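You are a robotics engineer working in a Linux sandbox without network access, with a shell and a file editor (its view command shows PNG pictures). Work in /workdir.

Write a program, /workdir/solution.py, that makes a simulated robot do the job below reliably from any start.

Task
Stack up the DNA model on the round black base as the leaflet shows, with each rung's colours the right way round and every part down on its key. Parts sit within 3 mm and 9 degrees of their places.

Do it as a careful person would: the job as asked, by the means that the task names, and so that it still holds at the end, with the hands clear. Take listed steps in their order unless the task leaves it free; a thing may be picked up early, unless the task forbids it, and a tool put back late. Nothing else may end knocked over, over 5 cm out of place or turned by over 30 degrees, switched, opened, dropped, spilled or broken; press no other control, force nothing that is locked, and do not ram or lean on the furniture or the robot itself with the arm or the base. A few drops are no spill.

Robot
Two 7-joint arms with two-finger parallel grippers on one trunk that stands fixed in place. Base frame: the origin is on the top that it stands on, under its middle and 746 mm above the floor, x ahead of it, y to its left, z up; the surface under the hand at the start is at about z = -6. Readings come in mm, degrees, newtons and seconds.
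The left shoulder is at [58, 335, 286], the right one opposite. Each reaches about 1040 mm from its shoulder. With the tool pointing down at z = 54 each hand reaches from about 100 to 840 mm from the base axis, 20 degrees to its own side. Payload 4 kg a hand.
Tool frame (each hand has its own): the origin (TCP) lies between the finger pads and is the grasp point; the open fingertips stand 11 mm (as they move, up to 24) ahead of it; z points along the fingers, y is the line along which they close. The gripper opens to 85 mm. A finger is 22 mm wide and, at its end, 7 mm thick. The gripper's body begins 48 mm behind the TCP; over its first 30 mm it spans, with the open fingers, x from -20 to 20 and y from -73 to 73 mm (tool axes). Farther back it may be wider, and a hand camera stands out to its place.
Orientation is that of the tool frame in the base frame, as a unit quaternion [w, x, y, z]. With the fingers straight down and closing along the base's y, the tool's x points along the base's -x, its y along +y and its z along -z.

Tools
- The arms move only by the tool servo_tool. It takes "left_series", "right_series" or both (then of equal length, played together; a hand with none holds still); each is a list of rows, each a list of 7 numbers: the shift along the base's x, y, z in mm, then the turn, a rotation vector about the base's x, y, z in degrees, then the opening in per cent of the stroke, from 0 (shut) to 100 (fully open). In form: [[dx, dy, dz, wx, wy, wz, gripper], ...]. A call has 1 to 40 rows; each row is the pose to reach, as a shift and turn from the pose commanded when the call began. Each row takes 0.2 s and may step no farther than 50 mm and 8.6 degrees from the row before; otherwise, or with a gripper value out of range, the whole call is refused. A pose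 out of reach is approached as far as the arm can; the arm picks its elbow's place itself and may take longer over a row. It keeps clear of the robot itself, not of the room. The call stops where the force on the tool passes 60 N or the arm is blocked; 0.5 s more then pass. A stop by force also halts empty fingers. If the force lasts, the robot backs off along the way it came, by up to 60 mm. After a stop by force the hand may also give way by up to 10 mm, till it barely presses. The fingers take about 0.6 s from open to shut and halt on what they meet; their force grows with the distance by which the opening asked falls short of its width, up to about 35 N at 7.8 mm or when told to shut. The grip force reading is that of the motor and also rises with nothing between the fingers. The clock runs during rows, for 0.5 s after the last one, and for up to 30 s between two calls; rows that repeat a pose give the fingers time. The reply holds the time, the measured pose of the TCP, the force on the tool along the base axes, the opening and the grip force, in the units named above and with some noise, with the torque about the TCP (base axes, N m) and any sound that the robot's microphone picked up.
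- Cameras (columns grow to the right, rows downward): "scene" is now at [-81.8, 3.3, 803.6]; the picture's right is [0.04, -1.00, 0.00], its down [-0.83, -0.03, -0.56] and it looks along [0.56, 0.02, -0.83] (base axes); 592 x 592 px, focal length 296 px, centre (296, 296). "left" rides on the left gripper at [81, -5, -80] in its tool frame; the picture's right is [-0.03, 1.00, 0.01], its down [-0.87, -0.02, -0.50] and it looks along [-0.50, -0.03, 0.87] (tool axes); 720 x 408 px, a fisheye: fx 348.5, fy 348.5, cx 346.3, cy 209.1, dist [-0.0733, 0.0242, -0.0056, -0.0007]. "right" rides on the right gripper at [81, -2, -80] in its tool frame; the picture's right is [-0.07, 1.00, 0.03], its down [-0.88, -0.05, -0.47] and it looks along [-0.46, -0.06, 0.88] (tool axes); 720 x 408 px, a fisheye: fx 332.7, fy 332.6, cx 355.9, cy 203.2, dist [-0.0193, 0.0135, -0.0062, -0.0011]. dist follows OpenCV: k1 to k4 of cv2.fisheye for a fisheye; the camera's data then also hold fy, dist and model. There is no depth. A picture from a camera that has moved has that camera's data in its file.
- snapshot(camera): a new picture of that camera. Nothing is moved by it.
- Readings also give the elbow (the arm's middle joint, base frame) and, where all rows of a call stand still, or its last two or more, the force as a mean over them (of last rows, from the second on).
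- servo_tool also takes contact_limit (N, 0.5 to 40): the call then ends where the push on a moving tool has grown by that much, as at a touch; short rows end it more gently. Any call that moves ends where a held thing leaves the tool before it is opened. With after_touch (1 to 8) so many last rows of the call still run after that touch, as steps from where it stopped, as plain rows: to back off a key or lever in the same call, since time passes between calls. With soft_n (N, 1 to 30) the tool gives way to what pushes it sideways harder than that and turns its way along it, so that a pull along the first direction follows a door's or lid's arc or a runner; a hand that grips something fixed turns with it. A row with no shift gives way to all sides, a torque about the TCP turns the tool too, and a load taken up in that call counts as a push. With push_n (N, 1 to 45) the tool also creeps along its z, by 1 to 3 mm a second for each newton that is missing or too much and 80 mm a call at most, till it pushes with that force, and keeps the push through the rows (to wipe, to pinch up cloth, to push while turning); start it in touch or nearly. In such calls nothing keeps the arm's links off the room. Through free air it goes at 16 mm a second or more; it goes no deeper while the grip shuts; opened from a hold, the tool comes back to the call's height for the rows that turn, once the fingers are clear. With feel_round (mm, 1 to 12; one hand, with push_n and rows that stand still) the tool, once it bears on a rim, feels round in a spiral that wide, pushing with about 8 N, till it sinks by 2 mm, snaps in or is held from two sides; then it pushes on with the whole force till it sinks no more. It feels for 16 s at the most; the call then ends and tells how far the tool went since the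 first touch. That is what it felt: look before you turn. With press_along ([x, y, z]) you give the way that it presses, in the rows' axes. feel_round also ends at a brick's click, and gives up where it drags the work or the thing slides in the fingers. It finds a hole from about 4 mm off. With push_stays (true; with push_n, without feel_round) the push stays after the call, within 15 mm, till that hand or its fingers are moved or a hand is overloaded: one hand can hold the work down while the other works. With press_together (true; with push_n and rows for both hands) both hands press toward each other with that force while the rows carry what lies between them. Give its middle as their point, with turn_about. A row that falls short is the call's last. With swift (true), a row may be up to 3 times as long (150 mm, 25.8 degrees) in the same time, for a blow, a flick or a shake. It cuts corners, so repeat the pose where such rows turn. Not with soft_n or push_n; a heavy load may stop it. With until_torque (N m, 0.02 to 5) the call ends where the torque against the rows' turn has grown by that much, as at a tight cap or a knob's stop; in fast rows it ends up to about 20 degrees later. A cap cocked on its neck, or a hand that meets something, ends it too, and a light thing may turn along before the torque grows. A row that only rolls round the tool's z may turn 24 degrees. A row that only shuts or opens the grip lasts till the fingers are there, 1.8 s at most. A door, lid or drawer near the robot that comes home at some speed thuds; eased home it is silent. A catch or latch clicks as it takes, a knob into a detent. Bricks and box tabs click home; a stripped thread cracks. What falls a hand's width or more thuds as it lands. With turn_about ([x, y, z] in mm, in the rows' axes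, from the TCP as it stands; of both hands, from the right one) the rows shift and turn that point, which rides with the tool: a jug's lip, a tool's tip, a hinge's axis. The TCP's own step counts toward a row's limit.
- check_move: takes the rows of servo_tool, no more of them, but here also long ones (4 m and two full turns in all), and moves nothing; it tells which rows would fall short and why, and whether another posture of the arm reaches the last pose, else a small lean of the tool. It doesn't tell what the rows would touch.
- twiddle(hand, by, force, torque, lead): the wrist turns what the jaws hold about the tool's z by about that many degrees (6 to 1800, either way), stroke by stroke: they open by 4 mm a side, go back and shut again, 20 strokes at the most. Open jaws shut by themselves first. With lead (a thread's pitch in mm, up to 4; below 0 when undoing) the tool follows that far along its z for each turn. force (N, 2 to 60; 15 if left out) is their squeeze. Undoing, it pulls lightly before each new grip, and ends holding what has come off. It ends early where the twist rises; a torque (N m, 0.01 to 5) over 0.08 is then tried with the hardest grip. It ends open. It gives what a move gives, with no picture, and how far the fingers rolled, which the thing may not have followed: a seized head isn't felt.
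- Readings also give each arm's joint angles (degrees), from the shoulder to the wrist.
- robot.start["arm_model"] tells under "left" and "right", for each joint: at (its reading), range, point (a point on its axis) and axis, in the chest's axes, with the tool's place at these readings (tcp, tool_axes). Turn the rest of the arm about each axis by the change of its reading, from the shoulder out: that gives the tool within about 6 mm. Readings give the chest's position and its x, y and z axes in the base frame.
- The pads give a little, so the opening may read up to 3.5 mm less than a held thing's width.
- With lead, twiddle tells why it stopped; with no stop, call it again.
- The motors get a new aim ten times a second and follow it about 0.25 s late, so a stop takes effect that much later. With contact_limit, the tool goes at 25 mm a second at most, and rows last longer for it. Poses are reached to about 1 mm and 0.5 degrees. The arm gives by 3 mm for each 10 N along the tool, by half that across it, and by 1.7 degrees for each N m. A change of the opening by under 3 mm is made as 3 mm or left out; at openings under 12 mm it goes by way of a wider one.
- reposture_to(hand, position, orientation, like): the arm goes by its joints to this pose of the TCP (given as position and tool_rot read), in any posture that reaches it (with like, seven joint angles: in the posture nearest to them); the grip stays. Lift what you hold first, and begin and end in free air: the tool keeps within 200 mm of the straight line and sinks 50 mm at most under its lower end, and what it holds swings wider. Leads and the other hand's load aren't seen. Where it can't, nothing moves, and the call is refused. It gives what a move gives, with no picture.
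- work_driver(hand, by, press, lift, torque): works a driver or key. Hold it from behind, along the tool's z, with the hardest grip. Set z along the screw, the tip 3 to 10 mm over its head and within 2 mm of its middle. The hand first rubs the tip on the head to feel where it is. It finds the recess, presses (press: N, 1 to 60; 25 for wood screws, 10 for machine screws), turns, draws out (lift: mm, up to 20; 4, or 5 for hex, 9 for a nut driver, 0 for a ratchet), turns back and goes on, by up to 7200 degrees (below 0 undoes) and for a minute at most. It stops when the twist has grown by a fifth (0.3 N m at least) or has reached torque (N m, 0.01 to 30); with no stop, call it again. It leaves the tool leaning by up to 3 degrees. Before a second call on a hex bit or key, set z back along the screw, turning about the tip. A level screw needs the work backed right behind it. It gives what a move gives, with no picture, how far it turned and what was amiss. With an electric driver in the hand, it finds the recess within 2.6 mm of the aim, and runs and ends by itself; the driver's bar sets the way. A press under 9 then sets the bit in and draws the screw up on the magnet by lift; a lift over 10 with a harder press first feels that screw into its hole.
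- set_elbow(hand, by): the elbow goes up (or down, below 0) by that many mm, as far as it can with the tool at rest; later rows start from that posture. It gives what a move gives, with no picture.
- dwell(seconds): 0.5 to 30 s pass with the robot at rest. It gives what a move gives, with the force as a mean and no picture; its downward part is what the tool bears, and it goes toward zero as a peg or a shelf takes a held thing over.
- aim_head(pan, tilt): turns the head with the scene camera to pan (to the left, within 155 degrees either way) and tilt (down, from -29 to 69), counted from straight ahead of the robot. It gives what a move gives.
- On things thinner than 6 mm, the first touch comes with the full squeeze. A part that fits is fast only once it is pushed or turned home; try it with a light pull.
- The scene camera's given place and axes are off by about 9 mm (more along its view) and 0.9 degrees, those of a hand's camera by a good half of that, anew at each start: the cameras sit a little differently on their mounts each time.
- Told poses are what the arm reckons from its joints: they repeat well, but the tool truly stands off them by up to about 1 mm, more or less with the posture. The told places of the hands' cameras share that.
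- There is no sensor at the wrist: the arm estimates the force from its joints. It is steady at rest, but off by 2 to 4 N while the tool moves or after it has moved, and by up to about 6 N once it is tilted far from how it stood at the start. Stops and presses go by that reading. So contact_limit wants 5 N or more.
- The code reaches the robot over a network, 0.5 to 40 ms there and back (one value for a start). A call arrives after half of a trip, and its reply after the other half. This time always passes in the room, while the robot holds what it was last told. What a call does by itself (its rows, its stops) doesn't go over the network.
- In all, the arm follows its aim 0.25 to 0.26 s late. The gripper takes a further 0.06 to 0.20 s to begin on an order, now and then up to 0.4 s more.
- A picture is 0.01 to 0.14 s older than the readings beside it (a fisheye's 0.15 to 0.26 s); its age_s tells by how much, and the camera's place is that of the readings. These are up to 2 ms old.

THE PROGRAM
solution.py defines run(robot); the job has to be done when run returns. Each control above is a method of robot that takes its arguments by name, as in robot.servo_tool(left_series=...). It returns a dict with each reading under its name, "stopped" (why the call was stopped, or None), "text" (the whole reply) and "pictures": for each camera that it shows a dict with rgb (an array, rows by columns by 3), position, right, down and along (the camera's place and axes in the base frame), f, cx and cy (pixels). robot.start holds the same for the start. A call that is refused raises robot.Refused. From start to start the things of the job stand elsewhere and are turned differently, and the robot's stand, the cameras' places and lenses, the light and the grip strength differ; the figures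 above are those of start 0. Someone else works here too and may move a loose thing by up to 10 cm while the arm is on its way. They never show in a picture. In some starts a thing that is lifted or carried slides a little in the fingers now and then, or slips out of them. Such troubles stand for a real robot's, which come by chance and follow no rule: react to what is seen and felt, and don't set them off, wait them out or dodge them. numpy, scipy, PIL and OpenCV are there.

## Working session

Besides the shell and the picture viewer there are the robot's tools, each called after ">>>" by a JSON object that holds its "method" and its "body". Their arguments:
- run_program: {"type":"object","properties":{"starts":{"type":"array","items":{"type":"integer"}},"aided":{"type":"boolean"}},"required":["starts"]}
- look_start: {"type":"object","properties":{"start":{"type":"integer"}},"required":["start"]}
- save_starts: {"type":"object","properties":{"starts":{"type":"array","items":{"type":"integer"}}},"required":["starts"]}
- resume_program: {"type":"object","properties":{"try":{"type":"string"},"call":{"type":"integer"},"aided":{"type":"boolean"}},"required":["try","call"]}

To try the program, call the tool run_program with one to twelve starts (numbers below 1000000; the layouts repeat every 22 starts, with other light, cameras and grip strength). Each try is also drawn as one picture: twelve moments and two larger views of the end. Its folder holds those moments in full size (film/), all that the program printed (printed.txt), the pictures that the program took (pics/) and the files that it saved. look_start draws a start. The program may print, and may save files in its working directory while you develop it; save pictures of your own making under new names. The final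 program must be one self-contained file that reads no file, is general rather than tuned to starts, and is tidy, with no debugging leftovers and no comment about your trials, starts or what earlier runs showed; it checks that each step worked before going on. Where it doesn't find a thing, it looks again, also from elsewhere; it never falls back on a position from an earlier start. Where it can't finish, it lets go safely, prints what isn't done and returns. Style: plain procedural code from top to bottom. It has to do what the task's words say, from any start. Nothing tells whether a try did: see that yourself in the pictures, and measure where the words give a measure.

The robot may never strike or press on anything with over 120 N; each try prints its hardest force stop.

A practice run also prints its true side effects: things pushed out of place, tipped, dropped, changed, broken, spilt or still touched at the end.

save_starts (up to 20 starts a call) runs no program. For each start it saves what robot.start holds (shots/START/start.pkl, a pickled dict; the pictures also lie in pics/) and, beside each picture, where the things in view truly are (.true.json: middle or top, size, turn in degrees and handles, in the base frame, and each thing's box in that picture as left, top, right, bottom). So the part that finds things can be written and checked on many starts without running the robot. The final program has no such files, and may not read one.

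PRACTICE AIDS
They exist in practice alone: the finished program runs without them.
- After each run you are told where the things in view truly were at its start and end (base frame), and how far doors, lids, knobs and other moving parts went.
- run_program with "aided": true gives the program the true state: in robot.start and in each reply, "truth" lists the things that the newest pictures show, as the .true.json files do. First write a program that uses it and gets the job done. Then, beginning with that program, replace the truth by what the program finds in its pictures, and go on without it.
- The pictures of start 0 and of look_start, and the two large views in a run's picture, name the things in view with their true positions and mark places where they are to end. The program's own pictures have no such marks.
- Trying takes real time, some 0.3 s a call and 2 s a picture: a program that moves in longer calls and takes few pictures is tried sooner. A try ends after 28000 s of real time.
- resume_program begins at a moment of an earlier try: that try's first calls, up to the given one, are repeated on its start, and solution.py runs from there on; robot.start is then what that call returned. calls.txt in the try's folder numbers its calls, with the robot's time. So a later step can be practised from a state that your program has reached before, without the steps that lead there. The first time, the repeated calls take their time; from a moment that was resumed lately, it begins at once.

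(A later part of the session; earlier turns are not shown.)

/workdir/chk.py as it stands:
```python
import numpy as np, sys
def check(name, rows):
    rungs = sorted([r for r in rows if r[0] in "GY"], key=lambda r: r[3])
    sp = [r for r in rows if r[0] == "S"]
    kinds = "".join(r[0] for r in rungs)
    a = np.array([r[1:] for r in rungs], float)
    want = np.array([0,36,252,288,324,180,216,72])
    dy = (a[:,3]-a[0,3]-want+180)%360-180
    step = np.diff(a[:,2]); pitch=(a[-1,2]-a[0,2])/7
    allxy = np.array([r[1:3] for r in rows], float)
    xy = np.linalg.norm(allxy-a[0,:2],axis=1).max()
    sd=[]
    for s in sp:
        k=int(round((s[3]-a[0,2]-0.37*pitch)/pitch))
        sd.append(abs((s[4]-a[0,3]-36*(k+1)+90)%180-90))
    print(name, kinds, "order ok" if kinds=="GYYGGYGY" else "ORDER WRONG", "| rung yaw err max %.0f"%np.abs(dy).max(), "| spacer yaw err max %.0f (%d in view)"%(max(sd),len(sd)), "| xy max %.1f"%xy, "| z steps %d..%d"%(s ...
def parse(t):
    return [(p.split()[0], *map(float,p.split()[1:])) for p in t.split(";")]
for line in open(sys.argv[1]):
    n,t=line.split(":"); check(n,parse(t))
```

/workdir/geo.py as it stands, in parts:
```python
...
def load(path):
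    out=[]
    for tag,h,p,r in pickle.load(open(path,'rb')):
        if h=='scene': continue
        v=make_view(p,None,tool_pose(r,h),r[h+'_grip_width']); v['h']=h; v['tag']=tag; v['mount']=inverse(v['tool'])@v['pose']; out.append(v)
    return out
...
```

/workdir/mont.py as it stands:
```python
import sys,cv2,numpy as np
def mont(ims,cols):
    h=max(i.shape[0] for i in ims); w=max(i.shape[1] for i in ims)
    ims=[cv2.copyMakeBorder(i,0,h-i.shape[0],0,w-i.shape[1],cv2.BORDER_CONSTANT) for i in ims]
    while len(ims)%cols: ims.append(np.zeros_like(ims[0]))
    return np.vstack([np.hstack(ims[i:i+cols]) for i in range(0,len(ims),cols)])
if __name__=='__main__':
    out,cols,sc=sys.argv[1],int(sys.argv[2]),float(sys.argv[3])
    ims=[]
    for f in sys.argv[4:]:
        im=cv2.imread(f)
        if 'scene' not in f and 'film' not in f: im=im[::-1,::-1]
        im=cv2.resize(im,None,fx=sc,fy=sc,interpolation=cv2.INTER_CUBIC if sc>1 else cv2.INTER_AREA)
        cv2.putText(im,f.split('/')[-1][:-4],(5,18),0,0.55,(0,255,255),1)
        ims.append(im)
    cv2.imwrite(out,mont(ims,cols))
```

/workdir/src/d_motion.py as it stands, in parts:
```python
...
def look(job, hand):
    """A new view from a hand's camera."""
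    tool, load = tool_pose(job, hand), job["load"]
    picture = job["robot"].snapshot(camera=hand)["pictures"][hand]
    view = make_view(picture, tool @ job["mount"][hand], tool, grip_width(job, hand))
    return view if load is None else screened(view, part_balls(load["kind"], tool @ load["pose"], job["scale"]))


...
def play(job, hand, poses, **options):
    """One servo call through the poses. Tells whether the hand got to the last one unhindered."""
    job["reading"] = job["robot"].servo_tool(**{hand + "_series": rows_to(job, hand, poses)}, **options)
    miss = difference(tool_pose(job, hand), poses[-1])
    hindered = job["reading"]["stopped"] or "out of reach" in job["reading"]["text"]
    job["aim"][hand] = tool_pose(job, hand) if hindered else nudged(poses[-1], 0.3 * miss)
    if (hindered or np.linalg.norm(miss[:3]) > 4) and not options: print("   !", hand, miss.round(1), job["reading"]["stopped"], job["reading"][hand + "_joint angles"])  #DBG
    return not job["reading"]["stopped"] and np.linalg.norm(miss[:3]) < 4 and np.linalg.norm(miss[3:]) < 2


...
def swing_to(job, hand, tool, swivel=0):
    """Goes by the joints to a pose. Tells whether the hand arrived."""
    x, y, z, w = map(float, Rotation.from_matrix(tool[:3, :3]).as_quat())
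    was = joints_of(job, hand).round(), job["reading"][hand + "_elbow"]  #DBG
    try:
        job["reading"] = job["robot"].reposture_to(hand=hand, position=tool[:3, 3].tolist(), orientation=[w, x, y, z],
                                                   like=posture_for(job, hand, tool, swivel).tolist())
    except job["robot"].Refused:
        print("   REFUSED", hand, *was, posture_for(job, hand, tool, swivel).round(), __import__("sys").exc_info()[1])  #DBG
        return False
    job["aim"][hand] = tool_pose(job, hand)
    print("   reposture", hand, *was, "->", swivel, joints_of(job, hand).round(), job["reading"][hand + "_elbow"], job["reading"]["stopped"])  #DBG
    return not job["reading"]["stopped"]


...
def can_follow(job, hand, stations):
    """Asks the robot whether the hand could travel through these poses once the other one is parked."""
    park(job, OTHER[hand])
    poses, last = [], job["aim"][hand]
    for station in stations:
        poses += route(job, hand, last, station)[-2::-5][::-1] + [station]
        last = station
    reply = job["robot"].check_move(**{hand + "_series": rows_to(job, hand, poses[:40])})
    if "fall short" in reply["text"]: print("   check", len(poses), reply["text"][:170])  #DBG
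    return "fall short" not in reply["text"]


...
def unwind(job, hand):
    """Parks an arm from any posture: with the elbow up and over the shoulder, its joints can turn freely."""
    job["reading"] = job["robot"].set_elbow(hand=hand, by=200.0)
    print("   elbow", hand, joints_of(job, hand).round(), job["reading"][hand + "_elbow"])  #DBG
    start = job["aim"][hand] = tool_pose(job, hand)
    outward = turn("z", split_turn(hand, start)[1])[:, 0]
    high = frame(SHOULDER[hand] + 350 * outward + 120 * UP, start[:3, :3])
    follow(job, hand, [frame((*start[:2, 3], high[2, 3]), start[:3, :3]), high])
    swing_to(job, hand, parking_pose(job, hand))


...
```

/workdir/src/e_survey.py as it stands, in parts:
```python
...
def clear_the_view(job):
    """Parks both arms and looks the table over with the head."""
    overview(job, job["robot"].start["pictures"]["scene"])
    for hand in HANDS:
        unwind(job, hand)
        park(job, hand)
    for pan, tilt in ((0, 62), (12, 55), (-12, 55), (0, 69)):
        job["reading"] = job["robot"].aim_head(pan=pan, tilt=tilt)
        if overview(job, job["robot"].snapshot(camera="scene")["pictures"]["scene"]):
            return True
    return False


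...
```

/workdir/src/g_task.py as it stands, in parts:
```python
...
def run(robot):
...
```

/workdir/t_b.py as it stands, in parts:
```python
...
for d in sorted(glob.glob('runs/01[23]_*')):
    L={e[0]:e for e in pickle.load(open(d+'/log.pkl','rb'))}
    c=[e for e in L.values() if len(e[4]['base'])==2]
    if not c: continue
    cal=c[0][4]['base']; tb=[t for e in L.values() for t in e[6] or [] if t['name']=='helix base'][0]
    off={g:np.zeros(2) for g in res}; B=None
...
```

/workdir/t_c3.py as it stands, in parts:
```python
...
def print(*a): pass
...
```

View /workdir/v/setbacks.png

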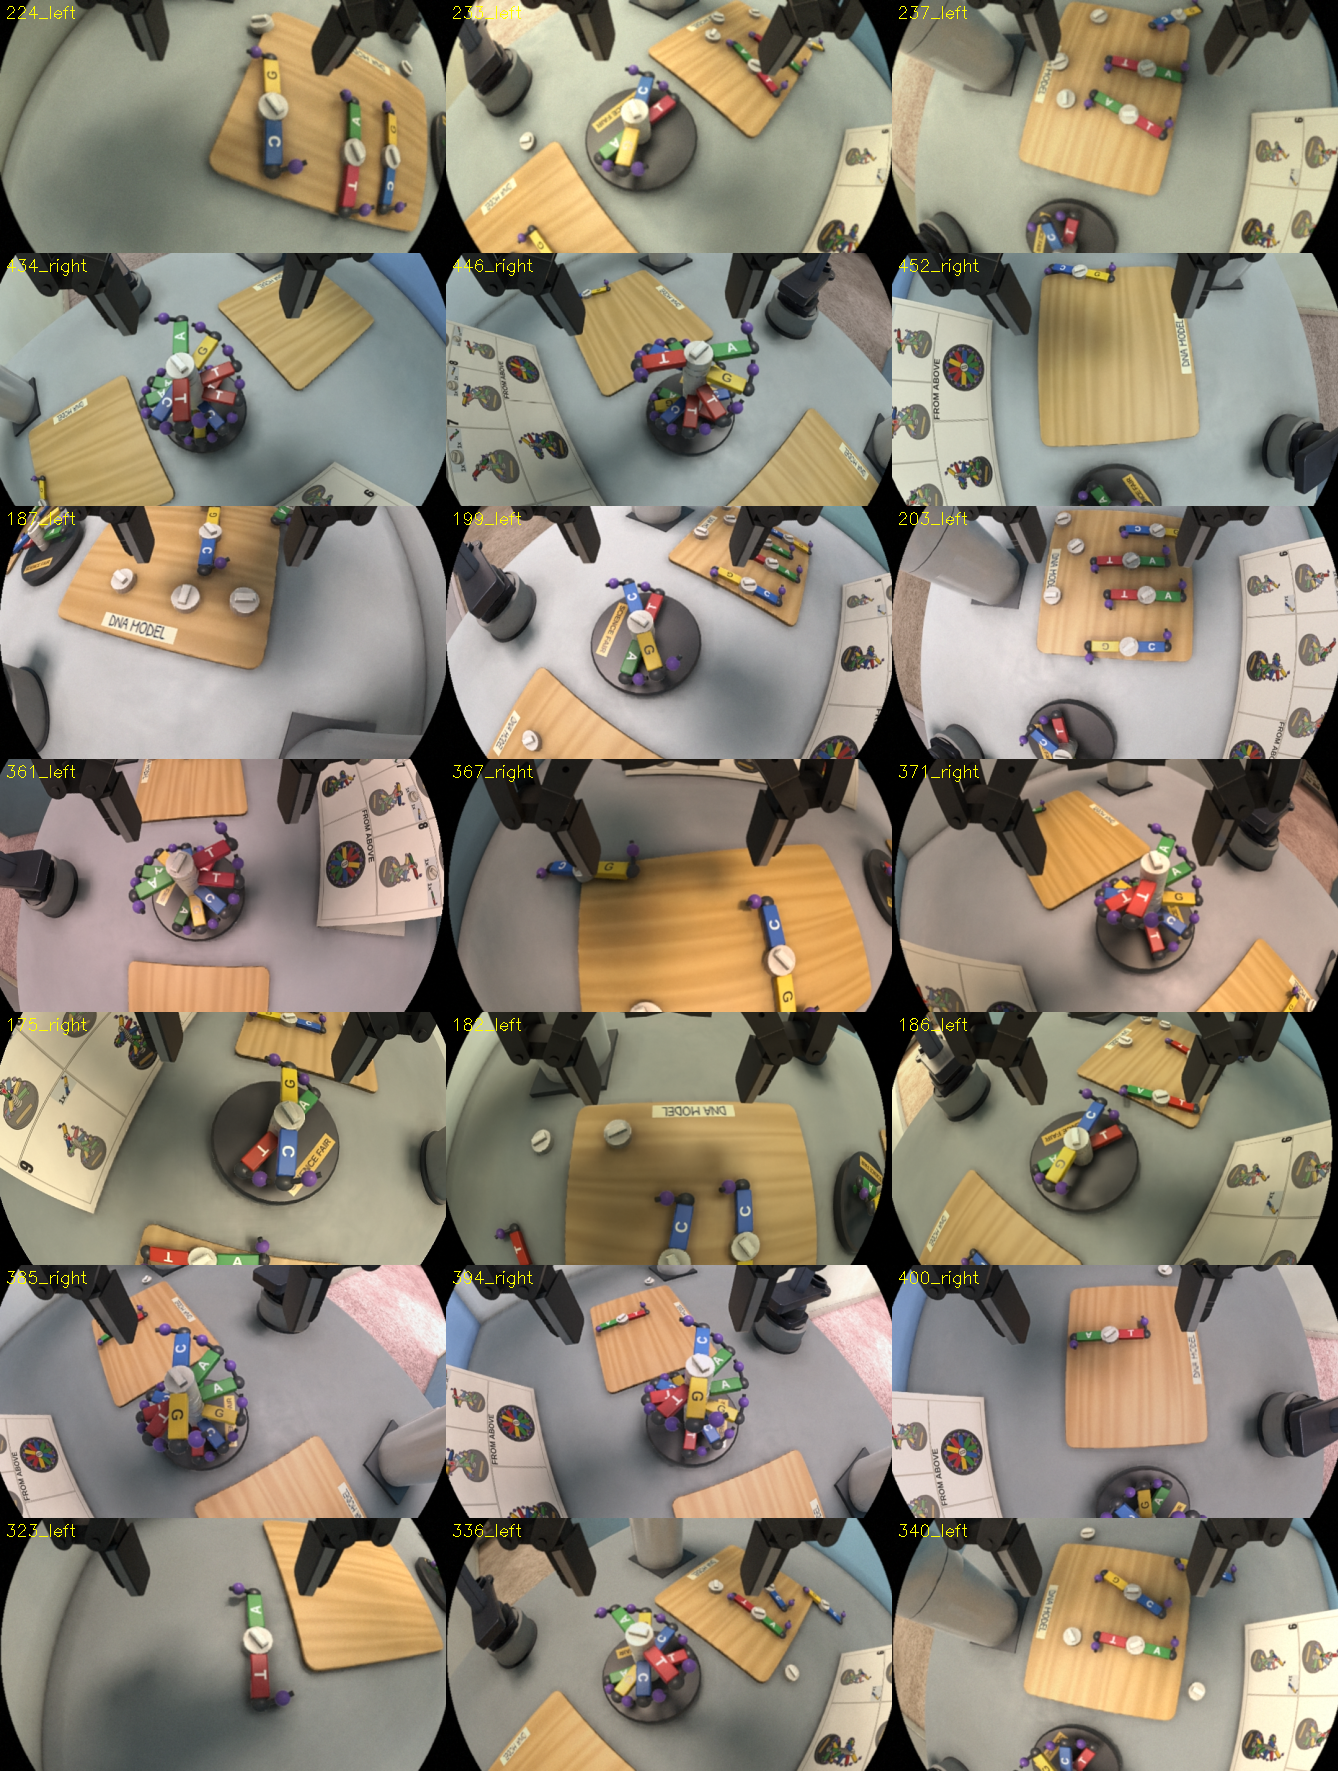

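>>> {"method": "run_program", "body": {"starts": [312,313,314,315,316,317,318,319,320,321,4517,90210], "aided": false}}

```text
start 312: the program ran to its end; ended at 767 s after 497 calls; force stops 0; side effects: none; picture: runs/022_start312/film.png
truly, at the start (base frame, mm): green and red rung middle [306.0, 265.0, 15.0], turned -10.0 degrees; helix spacer middle [183.0, -118.0, 13.0], turned 100.0 degrees; yellow and blue rung middle [311.0, -236.0, 15.0], turned -167.0 degrees; helix spacer middle [194.0, -163.0, 13.0], turned 107.0 degrees; yellow and blue rung middle [304.0, -92.0, 15.0], turned 11.0 degrees; helix spacer middle [191.0, -214.0, 13.0], turned -126.0 degrees; green and red rung middle [313.0, 162.0, 15.0], turned -6.0 degrees; helix spacer middle [190.0, -313.0, 13.0], turned -13.0 degrees; green and red rung middle [301.0, -340.0, 13.0], turned -72.0 degrees; helix spacer middle [200.0, 331.0, 13.0], turned -32.0 degrees; yellow and blue rung middle [294.0, -180.0, 15.0], turned 177.0 degrees; helix spacer middle [222.0, 264.0, 13.0], turned -155.0 degrees; green and red rung middle [303.0, 366.0, 15.0], turned -17.0 degrees; helix spacer middle [222.0, 224.0, 13.0], turned -88.0 degrees; yellow and blue rung middle [307.0, 208.0, 15.0], turned -5.0 degrees; helix leaflet middle [566.0, 110.0, 130.0], turned -97.0 degrees
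truly, at the end (base frame, mm): green and red rung middle [251.0, 29.0, 37.0], turned -92.0 degrees; yellow and blue rung middle [251.0, 29.0, 76.0], turned 159.0 degrees; yellow and blue rung middle [251.0, 29.0, 56.0], turned -57.0 degrees; green and red rung middle [250.0, 29.0, 95.0], turned -166.0 degrees; helix spacer middle [251.0, 30.0, 142.0], turned -57.0 degrees; green and red rung middle [251.0, 30.0, 154.0], turned 123.0 degrees; helix spacer middle [251.0, 29.0, 161.0], turned -21.0 degrees; yellow and blue rung middle [251.0, 30.0, 134.0], turned 87.0 degrees; green and red rung middle [251.0, 30.0, 115.0], turned -130.0 degrees; yellow and blue rung middle [251.0, 29.0, 173.0], turned -21.0 degrees
The model is complete.

start 313: the program ran to its end; ended at 744 s after 489 calls; force stops 0; side effects: none; picture: runs/022_start313/film.png
truly, at the start (base frame, mm): green and red rung middle [257.0, 298.0, 11.0], turned -1.0 degrees; helix spacer middle [158.0, -58.0, 2.0], turned -98.0 degrees; yellow and blue rung middle [287.0, 202.0, 11.0], turned -4.0 degrees; helix spacer middle [224.0, -206.0, 9.0], turned 177.0 degrees; yellow and blue rung middle [302.0, -217.0, 11.0], turned 176.0 degrees; helix spacer middle [210.0, -325.0, 2.0], turned -68.0 degrees; green and red rung middle [318.0, -107.0, 11.0], turned -179.0 degrees; helix spacer middle [185.0, -284.0, 9.0], turned 156.0 degrees; green and red rung middle [310.0, -163.0, 11.0], turned 167.0 degrees; helix spacer middle [164.0, 303.0, 9.0], turned 132.0 degrees; yellow and blue rung middle [292.0, -265.0, 11.0], turned -6.0 degrees; helix spacer middle [386.0, 324.0, 2.0], turned -71.0 degrees; green and red rung middle [291.0, 251.0, 11.0], turned -179.0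 degrees; helix spacer middle [184.0, 241.0, 9.0], turned -62.0 degrees; yellow and blue rung middle [338.0, 421.0, 4.0], turned -45.0 degrees; helix leaflet middle [560.0, -5.0, 127.0], turned -87.0 degrees
truly, at the end (base frame, mm): green and red rung middle [288.0, 22.0, 143.0], turned 161.0 degrees; helix spacer middle [288.0, 22.0, 76.0], turned -128.0 degrees; yellow and blue rung middle [288.0, 22.0, 50.0], turned -19.0 degrees; yellow and blue rung middle [288.0, 21.0, 69.0], turned -164.0 degrees; green and red rung middle [287.0, 22.0, 32.0], turned -56.0 degrees; helix spacer middle [288.0, 22.0, 151.0], turned 17.0 degrees; green and red rung middle [288.0, 22.0, 88.0], turned -128.0 degrees; helix spacer middle [288.0, 22.0, 132.0], turned 161.0 degrees; yellow and blue rung middle [288.0, 22.0, 125.0], turned 124.0 degrees; green and red rung middle [288.0, 22.0, 106.0], turned -93.0 degrees; yellow and blue rung middle [289.0, 22.0, 162.0], turned 17.0 degrees
The model is complete.

start 314: the program ran to its end; ended at 799 s after 508 calls; force stops 0; side effects: none; picture: runs/022_start314/film.png
truly, at the start (base frame, mm): green and red rung middle [277.0, -77.0, 13.0], turned 178.0 degrees; helix spacer middle [149.0, -11.0, 11.0], turned 157.0 degrees; yellow and blue rung middle [269.0, -3.0, 13.0], turned 179.0 degrees; helix spacer middle [232.0, -209.0, 11.0], turned 174.0 degrees; yellow and blue rung middle [331.0, 307.0, 13.0], turned 177.0 degrees; helix spacer middle [190.0, -157.0, 11.0], turned -11.0 degrees; green and red rung middle [336.0, 243.0, 13.0], turned 1.0 degrees; helix spacer middle [177.0, -196.0, 11.0], turned 173.0 degrees; green and red rung middle [345.0, -237.0, 5.0], turned -170.0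 degrees; helix spacer middle [239.0, 420.0, 11.0], turned -151.0 degrees; yellow and blue rung middle [345.0, 371.0, 13.0], turned -166.0 degrees; helix spacer middle [230.0, 359.0, 11.0], turned -73.0 degrees; green and red rung middle [288.0, -139.0, 13.0], turned 4.0 degrees; helix spacer middle [212.0, 317.0, 11.0], turned 176.0 degrees; yellow and blue rung middle [439.0, 454.0, 9.0], turned -171.0 degrees; helix leaflet middle [576.0, -11.0, 126.0], turned -85.0 degrees
truly, at the end (base frame, mm): green and red rung middle [241.0, 126.0, 36.0], turned -93.0 degrees; yellow and blue rung middle [242.0, 126.0, 57.0], turned -58.0 degrees; yellow and blue rung middle [242.0, 126.0, 79.0], turned 157.0 degrees; green and red rung middle [241.0, 126.0, 100.0], turned -167.0 degrees; helix spacer middle [242.0, 126.0, 87.0], turned -167.0 degrees; green and red rung middle [242.0, 126.0, 163.0], turned 122.0 degrees; yellow and blue rung middle [242.0, 126.0, 142.0], turned 86.0 degrees; helix spacer middle [241.0, 127.0, 171.0], turned 158.0 degrees; green and red rung middle [241.0, 125.0, 121.0], turned -130.0 degrees; helix spacer middle [241.0, 126.0, 150.0], turned 122.0 degrees; yellow and blue rung middle [241.0, 127.0, 184.0], turned -22.0 degrees
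The model is complete.

start 315: the program ran to its end; ended at 723 s after 489 calls; force stops 0; side effects: none; picture: runs/022_start315/film.png
truly, at the start (base frame, mm): green and red rung middle [310.0, 262.0, 18.0], turned -175.0 degrees; helix spacer middle [195.0, -64.0, 16.0], turned -119.0 degrees; yellow and blue rung middle [337.0, -253.0, 18.0], turned -179.0 degrees; helix spacer middle [233.0, -126.0, 16.0], turned 79.0 degrees; yellow and blue rung middle [301.0, 313.0, 18.0], turned 180.0 degrees; helix spacer middle [223.0, -163.0, 16.0], turned 108.0 degrees; green and red rung middle [321.0, -194.0, 18.0], turned -156.0 degrees; helix spacer middle [197.0, -257.0, 16.0], turned 92.0 degrees; green and red rung middle [343.0, -57.0, 18.0], turned -28.0 degrees; helix spacer middle [192.0, 326.0, 16.0], turned -105.0 degrees; yellow and blue rung middle [328.0, -120.0, 18.0], turned -2.0 degrees; helix spacer middle [211.0, 453.0, 7.0], turned -94.0 degrees; green and red rung middle [308.0, 401.0, 18.0], turned -20.0 degrees; helix spacer middle [217.0, 273.0, 16.0], turned 130.0 degrees; yellow and blue rung middle [269.0, 201.0, 18.0], turned -31.0 degrees; helix leaflet middle [559.0, 111.0, 132.0], turned -76.0 degrees
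truly, at the end (base frame, mm): green and red rung middle [243.0, 75.0, 112.0], turned -148.0 degrees; yellow and blue rung middle [243.0, 74.0, 75.0], turned 139.0 degrees; helix spacer middle [243.0, 74.0, 82.0], turned -5.0 degrees; yellow and blue rung middle [243.0, 74.0, 168.0], turned -40.0 degrees; green and red rung middle [243.0, 74.0, 93.0], turned 176.0 degrees; helix spacer middle [243.0, 74.0, 101.0], turned 32.0 degrees; green and red rung middle [243.0, 74.0, 38.0], turned -112.0 degrees; helix spacer middle [243.0, 75.0, 138.0], turned -75.0 degrees; yellow and blue rung middle [243.0, 74.0, 56.0], turned -75.0 degrees; helix spacer middle [243.0, 74.0, 156.0], turned 141.0 degrees; green and red rung middle [242.0, 75.0, 149.0], turned 105.0 degrees; helix spacer middle [243.0, 75.0, 119.0], turned 69.0 degrees; yellow and blue rung middle [243.0, 75.0, 131.0], turned 69.0 degrees
The model is complete.

start 316: the program ran to its end; ended at 718 s after 486 calls; force stops 0; side effects: none; picture: runs/022_start316/film.png
truly, at the start (base frame, mm): green and red rung middle [367.0, -205.0, 11.0], turned -1.0 degrees; helix spacer middle [249.0, -60.0, 6.0], turned 178.0 degrees; yellow and blue rung middle [375.0, 354.0, 11.0], turned -10.0 degrees; helix spacer middle [230.0, 318.0, 9.0], turned -150.0 degrees; yellow and blue rung middle [375.0, -139.0, 11.0], turned 170.0 degrees; helix spacer middle [269.0, 238.0, 9.0], turned -26.0 degrees; green and red rung middle [332.0, -280.0, 11.0], turned 0.0 degrees; helix spacer middle [459.0, -147.0, 1.0], turned -141.0 degrees; green and red rung middle [346.0, -330.0, 7.0], turned -140.0 degrees; helix spacer middle [245.0, -95.0, 9.0], turned 93.0 degrees; yellow and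 blue rung middle [356.0, 310.0, 11.0], turned -10.0 degrees; helix spacer middle [468.0, 203.0, 1.0], turned -103.0 degrees; green and red rung middle [367.0, 253.0, 11.0], turned -19.0 degrees; helix spacer middle [248.0, -273.0, 9.0], turned -64.0 degrees; yellow and blue rung middle [454.0, 415.0, 4.0], turned 12.0 degrees; left helix board middle [316.0, -181.0, -3.0], turned -90.0 degrees
truly, at the end (base frame, mm): green and red rung middle [338.0, 32.0, 33.0], turned -79.0 degrees; helix spacer middle [339.0, 32.0, 157.0], turned -6.0 degrees; yellow and blue rung middle [339.0, 33.0, 130.0], turned 102.0 degrees; helix spacer middle [339.0, 33.0, 137.0], turned 138.0 degrees; yellow and blue rung middle [339.0, 32.0, 72.0], turned 173.0 degrees; green and red rung middle [339.0, 33.0, 111.0], turned -114.0 degrees; green and red rung middle [339.0, 33.0, 149.0], turned 138.0 degrees; yellow and blue rung middle [339.0, 32.0, 169.0], turned -7.0 degrees; green and red rung middle [339.0, 32.0, 91.0], turned -150.0 degrees; yellow and blue rung middle [339.0, 32.0, 52.0], turned -43.0 degrees
The model is complete.

start 317: the program ran to its end; ended at 721 s after 466 calls; force stops 0; side effects: none; picture: runs/022_start317/film.png
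truly, at the start (base frame, mm): green and red rung middle [272.0, -124.0, 12.0], turned -174.0 degrees; helix spacer middle [120.0, -168.0, 1.0], turned -75.0 degrees; yellow and blue rung middle [279.0, 237.0, 12.0], turned -23.0 degrees; helix spacer middle [167.0, 352.0, 10.0], turned 140.0 degrees; yellow and blue rung middle [252.0, -44.0, 12.0], turned -29.0 degrees; helix spacer middle [183.0, 312.0, 10.0], turned -100.0 degrees; green and red rung middle [287.0, -194.0, 12.0], turned 2.0 degrees; helix spacer middle [193.0, 242.0, 10.0], turned 3.0 degrees; green and red rung middle [300.0, 360.0, 12.0], turned -2.0 degrees; helix spacer middle [228.0, 496.0, 1.0], turned 36.0 degrees; yellow and blue rung middle [303.0, 284.0, 12.0], turned -14.0 degrees; helix spacer middle [183.0, -63.0, 10.0], turned -110.0 degrees; green and red rung middle [293.0, 424.0, 12.0], turned -7.0 degrees; helix spacer middle [270.0, 17.0, 10.0], turned 58.0 degrees; yellow and blue rung middle [369.0, 488.0, 3.0], turned 174.0 degrees; helix leaflet middle [578.0, 80.0, 126.0], turned -109.0 degrees
truly, at the end (base frame, mm): green and red rung middle [239.0, 123.0, 90.0], turned -179.0 degrees; yellow and blue rung middle [239.0, 124.0, 52.0], turned -73.0 degrees; yellow and blue rung middle [239.0, 123.0, 71.0], turned 144.0 degrees; helix spacer middle [240.0, 124.0, 155.0], turned -35.0 degrees; green and red rung middle [239.0, 123.0, 32.0], turned -108.0 degrees; green and red rung middle [239.0, 123.0, 148.0], turned 109.0 degrees; yellow and blue rung middle [239.0, 124.0, 167.0], turned -35.0 degrees; green and red rung middle [239.0, 123.0, 109.0], turned -143.0 degrees; yellow and blue rung middle [239.0, 123.0, 129.0], turned 73.0 degrees
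The model is complete.

start 318: the program ran to its end; ended at 691 s after 462 calls; force stops 0; side effects: none; picture: runs/022_start318/film.png
truly, at the start (base frame, mm): green and red rung middle [295.0, 229.0, 10.0], turned -177.0 degrees; helix spacer middle [148.0, -88.0, 0.0], turned 47.0 degrees; yellow and blue rung middle [305.0, -238.0, 10.0], turned -176.0 degrees; helix spacer middle [207.0, -155.0, 8.0], turned -167.0 degrees; yellow and blue rung middle [296.0, 301.0, 10.0], turned -1.0 degrees; helix spacer middle [208.0, -236.0, 8.0], turned -125.0 degrees; green and red rung middle [271.0, 360.0, 10.0], turned 2.0 degrees; helix spacer middle [217.0, -300.0, 8.0], turned 170.0 degrees; green and red rung middle [371.0, -329.0, 9.0], turned 143.0 degrees; helix spacer middle [179.0, 330.0, 8.0], turned 21.0 degrees; yellow and blue rung middle [304.0, -187.0, 10.0], turned 7.0 degrees; helix spacer middle [182.0, 279.0, 8.0], turned -15.0 degrees; green and red rung middle [300.0, -115.0, 10.0], turned 1.0 degrees; helix spacer middle [163.0, 239.0, 8.0], turned 28.0 degrees; yellow and blue rung middle [302.0, 173.0, 10.0], turned -2.0 degrees; helix leaflet middle [566.0, -72.0, 125.0], turned -78.0 degrees
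truly, at the end (base frame, mm): green and red rung middle [273.0, 30.0, 88.0], turned -115.0 degrees; helix spacer middle [274.0, 29.0, 58.0], turned 30.0 degrees; yellow and blue rung middle [273.0, 29.0, 69.0], turned -151.0 degrees; helix spacer middle [274.0, 29.0, 39.0], turned 174.0 degrees; yellow and blue rung middle [274.0, 30.0, 165.0], turned 30.0 degrees; green and red rung middle [273.0, 30.0, 107.0], turned -79.0 degrees; helix spacer middle [273.0, 30.0, 96.0], turned -80.0 degrees; green and red rung middle [274.0, 30.0, 146.0], turned 172.0 degrees; helix spacer middle [274.0, 30.0, 134.0], turned 173.0 degrees; yellow and blue rung middle [274.0, 30.0, 127.0], turned 136.0 degrees; helix spacer middle [274.0, 30.0, 115.0], turned -43.0 degrees; green and red rung middle [274.0, 29.0, 31.0], turned -43.0 degrees; helix spacer middle [274.0, 30.0, 153.0], turned 29.0 degrees; yellow and blue rung middle [274.0, 29.0, 50.0], turned -5.0 degrees
The model is complete.

start 319: the program ran to its end; ended at 886 s after 547 calls; force stops 0; side effects: none; picture: runs/022_start319/film.png
truly, at the start (base frame, mm): green and red rung middle [281.0, 396.0, 15.0], turned 1.0 degrees; helix spacer middle [145.0, -22.0, 13.0], turned 149.0 degrees; yellow and blue rung middle [253.0, -169.0, 15.0], turned 8.0 degrees; helix spacer middle [359.0, -98.0, 5.0], turned 105.0 degrees; yellow and blue rung middle [290.0, 256.0, 15.0], turned 167.0 degrees; helix spacer middle [112.0, -153.0, 13.0], turned -107.0 degrees; green and red rung middle [304.0, 315.0, 15.0], turned -8.0 degrees; helix spacer middle [209.0, -243.0, 13.0], turned 139.0 degrees; green and red rung middle [310.0, 467.0, 15.0], turned -37.0 degrees; helix spacer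 middle [208.0, 433.0, 13.0], turned -80.0 degrees; yellow and blue rung middle [255.0, -7.0, 15.0], turned -9.0 degrees; helix spacer middle [175.0, 392.0, 13.0], turned -160.0 degrees; green and red rung middle [261.0, -76.0, 15.0], turned -170.0 degrees; helix spacer middle [186.0, 294.0, 13.0], turned 54.0 degrees; yellow and blue rung middle [247.0, -271.0, 12.0], turned -116.0 degrees; helix leaflet middle [547.0, -42.0, 129.0], turned -108.0 degrees
truly, at the end (base frame, mm): green and red rung middle [224.0, 110.0, 158.0], turned 130.0 degrees; helix spacer middle [223.0, 110.0, 106.0], turned -123.0 degrees; yellow and blue rung middle [224.0, 110.0, 138.0], turned 93.0 degrees; yellow and blue rung middle [223.0, 110.0, 78.0], turned 165.0 degrees; green and red rung middle [224.0, 110.0, 118.0], turned -123.0 degrees; helix spacer middle [223.0, 110.0, 86.0], turned 21.0 degrees; green and red rung middle [223.0, 110.0, 98.0], turned -159.0 degrees; helix spacer middle [224.0, 110.0, 146.0], turned 129.0 degrees; yellow and blue rung middle [223.0, 110.0, 58.0], turned -51.0 degrees; helix spacer middle [224.0, 110.0, 166.0], turned 166.0 degrees; green and red rung middle [223.0, 110.0, 37.0], turned -86.0 degrees; yellow and blue rung middle [223.0, 110.0, 179.0], turned -14.0 degrees
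The model is complete.

start 320: the program ran to its end; ended at 708 s after 474 calls; force stops 0; side effects: none; picture: runs/022_start320/film.png
truly, at the start (base frame, mm): green and red rung middle [251.0, -228.0, 17.0], turned -173.0 degrees; helix spacer middle [365.0, 157.0, 15.0], turned 70.0 degrees; yellow and blue rung middle [256.0, 168.0, 17.0], turned -19.0 degrees; helix spacer middle [412.0, -303.0, 7.0], turned -75.0 degrees; yellow and blue rung middle [249.0, -175.0, 17.0], turned 14.0 degrees; helix spacer middle [340.0, 296.0, 15.0], turned -119.0 degrees; green and red rung middle [243.0, -107.0, 17.0], turned 166.0 degrees; helix spacer middle [205.0, -357.0, 7.0], turned -110.0 degrees; green and red rung middle [279.0, -368.0, 13.0], turned 79.0 degrees; helix spacer middle [337.0, -311.0, 15.0], turned 67.0 degrees; yellow and blue rung middle [259.0, 227.0, 17.0], turned 166.0 degrees; helix spacer middle [428.0, 226.0, 7.0], turned -49.0 degrees; green and red rung middle [256.0, 276.0, 17.0], turned -17.0 degrees; helix spacer middle [334.0, -205.0, 15.0], turned 131.0 degrees; yellow and blue rung middle [358.0, 374.0, 16.0], turned -138.0 degrees; helix leaflet middle [626.0, -36.0, 132.0], turned -80.0 degrees
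truly, at the end (base frame, mm): green and red rung middle [295.0, 1.0, 94.0], turned 156.0 degrees; yellow and blue rung middle [295.0, 1.0, 57.0], turned -96.0 degrees; yellow and blue rung middle [295.0, 1.0, 75.0], turned 120.0 degrees; green and red rung middle [295.0, 1.0, 38.0], turned -132.0 degrees; helix spacer middle [296.0, 0.0, 158.0], turned -60.0 degrees; green and red rung middle [295.0, 0.0, 151.0], turned 84.0 degrees; yellow and blue rung middle [295.0, 1.0, 132.0], turned 48.0 degrees; green and red rung middle [295.0, 1.0, 113.0], turned -168.0 degrees; yellow and blue rung middle [296.0, 0.0, 170.0], turned -60.0 degrees
The model is complete.

start 321: the program ran to its end; ended at 821 s after 528 calls; force stops 0; side effects: none; picture: runs/022_start321/film.png
truly, at the start (base frame, mm): green and red rung middle [283.0, -243.0, 14.0], turned -8.0 degrees; helix spacer middle [181.0, -97.0, 12.0], turned 36.0 degrees; yellow and blue rung middle [309.0, -96.0, 14.0], turned -7.0 degrees; helix spacer middle [210.0, -160.0, 12.0], turned -160.0 degrees; yellow and blue rung middle [302.0, 294.0, 14.0], turned -12.0 degrees; helix spacer middle [192.0, -221.0, 12.0], turned -51.0 degrees; green and red rung middle [287.0, 166.0, 14.0], turned 164.0 degrees; helix spacer middle [162.0, -301.0, 12.0], turned -16.0 degrees; green and red rung middle [365.0, -331.0, 11.0], turned -9.0 degrees; helix spacer middle [219.0, 356.0, 12.0], turned 91.0 degrees; yellow and blue rung middle [295.0, 228.0, 14.0], turned -9.0 degrees; helix spacer middle [285.0, 365.0, 12.0], turned 84.0 degrees; green and red rung middle [291.0, -193.0, 14.0], turned -10.0 degrees; helix spacer middle [421.0, 186.0, 4.0], turned -27.0 degrees;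 yellow and blue rung middle [361.0, 373.0, 14.0], turned -127.0 degrees; helix leaflet middle [595.0, 34.0, 129.0], turned -79.0 degrees
truly, at the end (base frame, mm): green and red rung middle [256.0, 30.0, 99.0], turned -165.0 degrees; yellow and blue rung middle [256.0, 30.0, 58.0], turned -58.0 degrees; yellow and blue rung middle [256.0, 30.0, 181.0], turned -21.0 degrees; helix spacer middle [256.0, 30.0, 107.0], turned 50.0 degrees; green and red rung middle [256.0, 29.0, 38.0], turned -94.0 degrees; helix spacer middle [256.0, 30.0, 168.0], turned 160.0 degrees; green and red rung middle [256.0, 30.0, 160.0], turned 124.0 degrees; helix spacer middle [256.0, 30.0, 148.0], turned -57.0 degrees; yellow and blue rung middle [255.0, 30.0, 140.0], turned 86.0 degrees; green and red rung middle [255.0, 30.0, 119.0], turned -129.0 degrees; helix spacer middle [256.0, 30.0, 86.0], turned -165.0 degrees; yellow and blue rung middle [256.0, 30.0, 78.0], turned 159.0 degrees
The model is complete.

start 4517: the program ran to its end; ended at 692 s after 467 calls; force stops 0; side effects: none; picture: runs/022_start4517/film.png
truly, at the start (base frame, mm): green and red rung middle [310.0, 262.0, 18.0], turned -175.0 degrees; helix spacer middle [195.0, -64.0, 16.0], turned -119.0 degrees; yellow and blue rung middle [337.0, -253.0, 18.0], turned -179.0 degrees; helix spacer middle [233.0, -126.0, 16.0], turned 79.0 degrees; yellow and blue rung middle [301.0, 313.0, 18.0], turned 180.0 degrees; helix spacer middle [223.0, -163.0, 16.0], turned 108.0 degrees; green and red rung middle [321.0, -194.0, 18.0], turned -156.0 degrees; helix spacer middle [197.0, -257.0, 16.0], turned 92.0 degrees; green and red rung middle [343.0, -57.0, 18.0], turned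 -28.0 degrees; helix spacer middle [192.0, 326.0, 16.0], turned -105.0 degrees; yellow and blue rung middle [328.0, -120.0, 18.0], turned -2.0 degrees; helix spacer middle [211.0, 453.0, 7.0], turned -94.0 degrees; green and red rung middle [308.0, 401.0, 18.0], turned -20.0 degrees; helix spacer middle [217.0, 273.0, 16.0], turned 130.0 degrees; yellow and blue rung middle [269.0, 201.0, 18.0], turned -31.0 degrees; helix leaflet middle [559.0, 111.0, 132.0], turned -76.0 degrees
truly, at the end (base frame, mm): green and red rung middle [243.0, 74.0, 112.0], turned -147.0 degrees; yellow and blue rung middle [242.0, 74.0, 75.0], turned 140.0 degrees; yellow and blue rung middle [242.0, 75.0, 168.0], turned -40.0 degrees; helix spacer middle [243.0, 74.0, 82.0], turned -4.0 degrees; green and red rung middle [243.0, 74.0, 93.0], turned 176.0 degrees; helix spacer middle [243.0, 74.0, 101.0], turned 32.0 degrees; green and red rung middle [242.0, 74.0, 38.0], turned -113.0 degrees; helix spacer middle [243.0, 75.0, 138.0], turned -74.0 degrees; yellow and blue rung middle [242.0, 74.0, 56.0], turned -78.0 degrees; helix spacer middle [242.0, 75.0, 156.0], turned 140.0 degrees; green and red rung middle [243.0, 75.0, 149.0], turned 104.0 degrees; helix spacer middle [243.0, 74.0, 119.0], turned 69.0 degrees; yellow and blue rung middle [243.0, 74.0, 131.0], turned 70.0 degrees
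The model is complete.

start 90210: the program ran to its end; ended at 672 s after 459 calls; force stops 0; side effects: none; picture: runs/022_start90210/film.png
truly, at the start (base frame, mm): green and red rung middle [295.0, 229.0, 10.0], turned -177.0 degrees; helix spacer middle [148.0, -89.0, 0.0], turned 47.0 degrees; yellow and blue rung middle [305.0, -238.0, 10.0], turned -176.0 degrees; helix spacer middle [207.0, -155.0, 8.0], turned -167.0 degrees; yellow and blue rung middle [296.0, 301.0, 10.0], turned -1.0 degrees; helix spacer middle [208.0, -236.0, 8.0], turned -125.0 degrees; green and red rung middle [271.0, 360.0, 10.0], turned 2.0 degrees; helix spacer middle [217.0, -300.0, 8.0], turned 170.0 degrees; green and red rung middle [371.0, -329.0, 9.0], turned 143.0 degrees; helix spacer middle [179.0, 330.0, 8.0], turned 21.0 degrees; yellow and blue rung middle [304.0, -187.0, 10.0], turned 7.0 degrees; helix spacer middle [182.0, 279.0, 8.0], turned -15.0 degrees; green and red rung middle [300.0, -115.0, 10.0], turned 1.0 degrees; helix spacer middle [163.0, 239.0, 8.0], turned 28.0 degrees; yellow and blue rung middle [302.0, 173.0, 10.0], turned -2.0 degrees; helix leaflet middle [566.0, -72.0, 125.0], turned -78.0 degrees
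truly, at the end (base frame, mm): green and red rung middle [273.0, 30.0, 88.0], turned -115.0 degrees; yellow and blue rung middle [273.0, 30.0, 69.0], turned -151.0 degrees; yellow and blue rung middle [273.0, 30.0, 165.0], turned 29.0 degrees; green and red rung middle [273.0, 30.0, 107.0], turned -79.0 degrees; helix spacer middle [273.0, 30.0, 96.0], turned 101.0 degrees; green and red rung middle [274.0, 30.0, 146.0], turned 172.0 degrees; helix spacer middle [274.0, 30.0, 153.0], turned 29.0 degrees; yellow and blue rung middle [274.0, 30.0, 127.0], turned 137.0 degrees; helix spacer middle [273.0, 30.0, 134.0], turned -7.0 degrees; green and red rung middle [273.0, 29.0, 31.0], turned -44.0 degrees; helix spacer middle [273.0, 30.0, 115.0], turned -43.0 degrees; yellow and blue rung middle [273.0, 29.0, 50.0], turned -7.0 degrees
The model is complete.
```

```bash
cd /workdir
cat > end022.txt <<'EOF'
312:G 251 29 37 -92;Y 251 29 76 159;Y 251 29 56 -57;G 250 29 95 -166;S 251 30 142 -57;G 251 30 154 123;S 251 29 161 -21;Y 251 30 134 87;G 251 30 115 -130;Y 251 29 173 -21
313:G 288 22 143 161;S 288 22 76 -128;Y 288 22 50 -19;Y 288 21 69 -164;G 287 22 32 -56;S 288 22 151 17;G 288 22 88 -128;S 288 22 132 161;Y 288 22 125 124;G 288 22 106 -93;Y 289 22 162 17
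314:G 241 126 36 -93;Y 242 126 57 -58;Y 242 126 79 157;G 241 126 100 -167;S 242 126 87 -167;G 242 126 163 122;Y 242 126 142 86;S 241 127 171 158;G 241 125 121 -130;S 241 126 150 122;Y 241 127 184 -22
315:G 243 75 112 -148;Y 243 74 75 139;S 243 74 82 -5;Y 243 74 168 -40;G 243 74 93 176;S 243 74 101 32;G 243 74 38 -112;S 243 75 138 -75;Y 243 74 56 -75;S 243 74 156 141;G 242 75 149 105;S 243 75 119 69;Y 243 75 131 69
316:G 338 32 33 -79;S 339 32 157 -6;Y 339 33 130 102;S 339 33 137 138;Y 339 32 72 173;G 339 33 111 -114;G 339 33 149 138;Y 339 32 169 -7;G 339 32 91 -150;Y 339 32 52 -43
317:G 239 123 90 -179;Y 239 124 52 -73;Y 239 123 71 144;S 240 124 155 -35;G 239 123 32 -108;G 239 123 148 109;Y 239 124 167 -35;G 239 123 109 -143;Y 239 123 129 73
318:G 273 30 88 -115;S 274 29 58 30;Y 273 29 69 -151;S 274 29 39 174;Y 274 30 165 30;G 273 30 107 -79;S 273 30 96 -80;G 274 30 146 172;S 274 30 134 173;Y 274 30 127 136;S 274 30 115 -43;G 274 29 31 -43;S 274 30 153 29;Y 274 29 50 -5
319:G 224 110 158 130;S 223 110 106 -123;Y 224 110 138 93;Y 223 110 78 165;G 224 110 118 -123;S 223 110 86 21;G 223 110 98 -159;S 224 110 146 129;Y 223 110 58 -51;S 224 110 166 166;G 223 110 37 -86;Y 223 110 179 -14
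320:G 295 1 94 156;Y 295 1 57 -96;Y 295 1 75 120;G 295 1 38 -132;S 296 0 158 -60;G 295 0 151 84;Y 295 1 132 48;G 295 1 113 -168;Y 296 0 170 -60
321:G 256 30 99 -165;Y 256 30 58 -58;Y 256 30 181 -21;S 256 30 107 50;G 256 29 38 -94;S 256 30 168 160;G 256 30 160 124;S 256 30 148 -57;Y 255 30 140 86;G 255 30 119 -129;S 256 30 86 -165;Y 256 30 78 159
4517:G 243 74 112 -147;Y 242 74 75 140;Y 242 75 168 -40;S 243 74 82 -4;G 243 74 93 176;S 243 74 101 32;G 242 74 38 -113;S 243 75 138 -74;Y 242 74 56 -78;S 242 75 156 140;G 243 75 149 104;S 243 74 119 69;Y 243 74 131 70
90210:G 273 30 88 -115;Y 273 30 69 -151;Y 273 30 165 29;G 273 30 107 -79;S 273 30 96 101;G 274 30 146 172;S 274 30 153 29;Y 274 30 127 137;S 273 30 134 -7;G 273 29 31 -44;S 273 30 115 -43;Y 273 29 50 -7
EOF
python3 chk.py end022.txt
python3 - <<'EOF'
import re,glob,subprocess,pickle,os,cv2,numpy as np
from mont import mont
first={312:-92,313:-56,314:-93,315:-112,316:-79,317:-108,318:-43,319:-86,320:-132,321:-94,4517:-113,90210:-44}
files=[];ends=[]
for s,y in first.items():
    calls=[l.split() for l in open(f"runs/022_start{s}/calls.txt")]
    code="".join({"servo_tool":"m","snapshot":"S","check_move":"c","reposture_to":"R","set_elbow":"e","aim_head":"h"}[c[3]] for c in calls)
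    pics=sorted(glob.glob(f"runs/022_start{s}/pics/*.png"))[3:]
    im=cv2.imread(pics[-1])[::-1,::-1][20:390,170:560].copy(); cv2.putText(im,str(s),(5,20),0,0.7,(0,255,255),2); ends.append(im)
    out=[]
    for d in sorted(glob.glob("runs/01[234689]_start*")):
        if int(d.split("start")[1])%22==s%22 and os.path.exists(d+"/log.pkl"):
            L=pickle.load(open(d+"/log.pkl","rb"))
            b=[t for e in L for t in (e[6] or []) if t["name"]=="helix base"]
            del L
            if b: out.append((b[0]["centre"][:2],b[0]["yaw"])); break
    print(s,"bottom rung",y,"base",out)
    for m in list(re.finditer(r"(?:[mR]{1,5}S){7,}",code))[1:]:
        k=code[:m.start()].count("S")
        files+= [pics[k-1],pics[k+1],pics[k+3]]
        print("   ",code[m.start()-30:m.start()],"|",m.group(),"|",code[m.end():m.end()+12])
cv2.imwrite("v/ends.png",mont(ends,4))
subprocess.run(["python3","mont.py","v/setbacks2.png","3","0.62"]+files)
EOF
```

```text
312 GYYGGYGY order ok | rung yaw err max 2 | spacer yaw err max 1 (2 in view) | xy max 1.0 | z steps 19..20
313 GYYGGYGY order ok | rung yaw err max 1 | spacer yaw err max 1 (3 in view) | xy max 2.0 | z steps 18..19
314 GYYGGYGY order ok | rung yaw err max 2 | spacer yaw err max 2 (3 in view) | xy max 1.0 | z steps 21..22
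315 GYYGGYGY order ok | rung yaw err max 1 | spacer yaw err max 1 (5 in view) | xy max 1.4 | z steps 18..19
316 GYYGGYGY order ok | rung yaw err max 1 | spacer yaw err max 1 (2 in view) | xy max 1.4 | z steps 19..20
317 GYYGGYGY order ok | rung yaw err max 1 | spacer yaw err max 1 (1 in view) | xy max 1.4 | z steps 19..20
318 GYYGGYGY order ok | rung yaw err max 2 | spacer yaw err max 1 (6 in view) | xy max 1.4 | z steps 19..20
319 GYYGGYGY order ok | rung yaw err max 1 | spacer yaw err max 1 (4 in view) | xy max 1.0 | z steps 20..21
320 GYYGGYGY order ok | rung yaw err max 0 | spacer yaw err max 0 (1 in view) | xy max 1.4 | z steps 18..19
321 GYYGGYGY order ok | rung yaw err max 2 | spacer yaw err max 2 (4 in view) | xy max 1.4 | z steps 20..21
4517 GYYGGYGY order ok | rung yaw err max 3 | spacer yaw err max 3 (5 in view) | xy max 1.4 | z steps 18..19
90210 GYYGGYGY order ok | rung yaw err max 1 | spacer yaw err max 1 (4 in view) | xy max 1.4 | z steps 19..20
312 bottom rung -92 base [([249.0, 29.0], -93.0)]
    mScmmmmmSmSmmmmmmmSmScmSmScmmm | mmmmmSmSmSmSmSmSmmSmRmSmSmS | mcmSmScmmmmm
313 bottom rung -56 base [([288.0, 22.0], -56.0)]
    mScmmmmmSmSmmmmmmmSmSmcmSmScmm | mmmmmSmSmSmSmSmSmmSmSmSmS | mcmSmScmmmmm
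314 bottom rung -93 base [([241.0, 126.0], -94.0)]
    mSmScmSmScmmmmmSmSmmmmmmmSmSmc | mSmSmSmSmRmSmSmSmSmmSmSmSmS | mcmSmScmmmmm
315 bottom rung -112 base [([242.0, 74.0], -112.0)]
    mmmmmSmSmmmmmmmSmSmcmSmScccccc | mmmmSmSmSmSmSmSmmSmSmSmS | mcmSmSccmSmS
316 bottom rung -79 base [([339.0, 33.0], -79.0)]
    mSmcmSmScmmmmmSmRmSmmmmmmmSmSc | mSmmmmSmSmSmSmSmSmmSmSmSmS | cmSmScmmmmmS
317 bottom rung -108 base [([239.0, 123.0], -108.0)]
318 bottom rung -43 base [([274.0, 29.0], -43.0)]
319 bottom rung -86 base [([223.0, 110.0], -87.0)]
    mmmmcmSmScmmmmmSmSmmmmmmmSmSmc | mmmmSmSmSmSmSmSmmSmRmSmSmS | mccmSmSmccmm
320 bottom rung -132 base [([295.0, 1.0], -132.0)]
321 bottom rung -94 base [([254.0, 31.0], -94.0)]
    mScmmmmmSmSmmmmmmmSmScmSmScmmm | mmmmmSmSmSmSmSmSmmSmSmSmRmS | cmSmScmmmmmm
4517 bottom rung -113 base [([242.0, 74.0], -112.0)]
90210 bottom rung -44 base [([274.0, 29.0], -43.0)]
```

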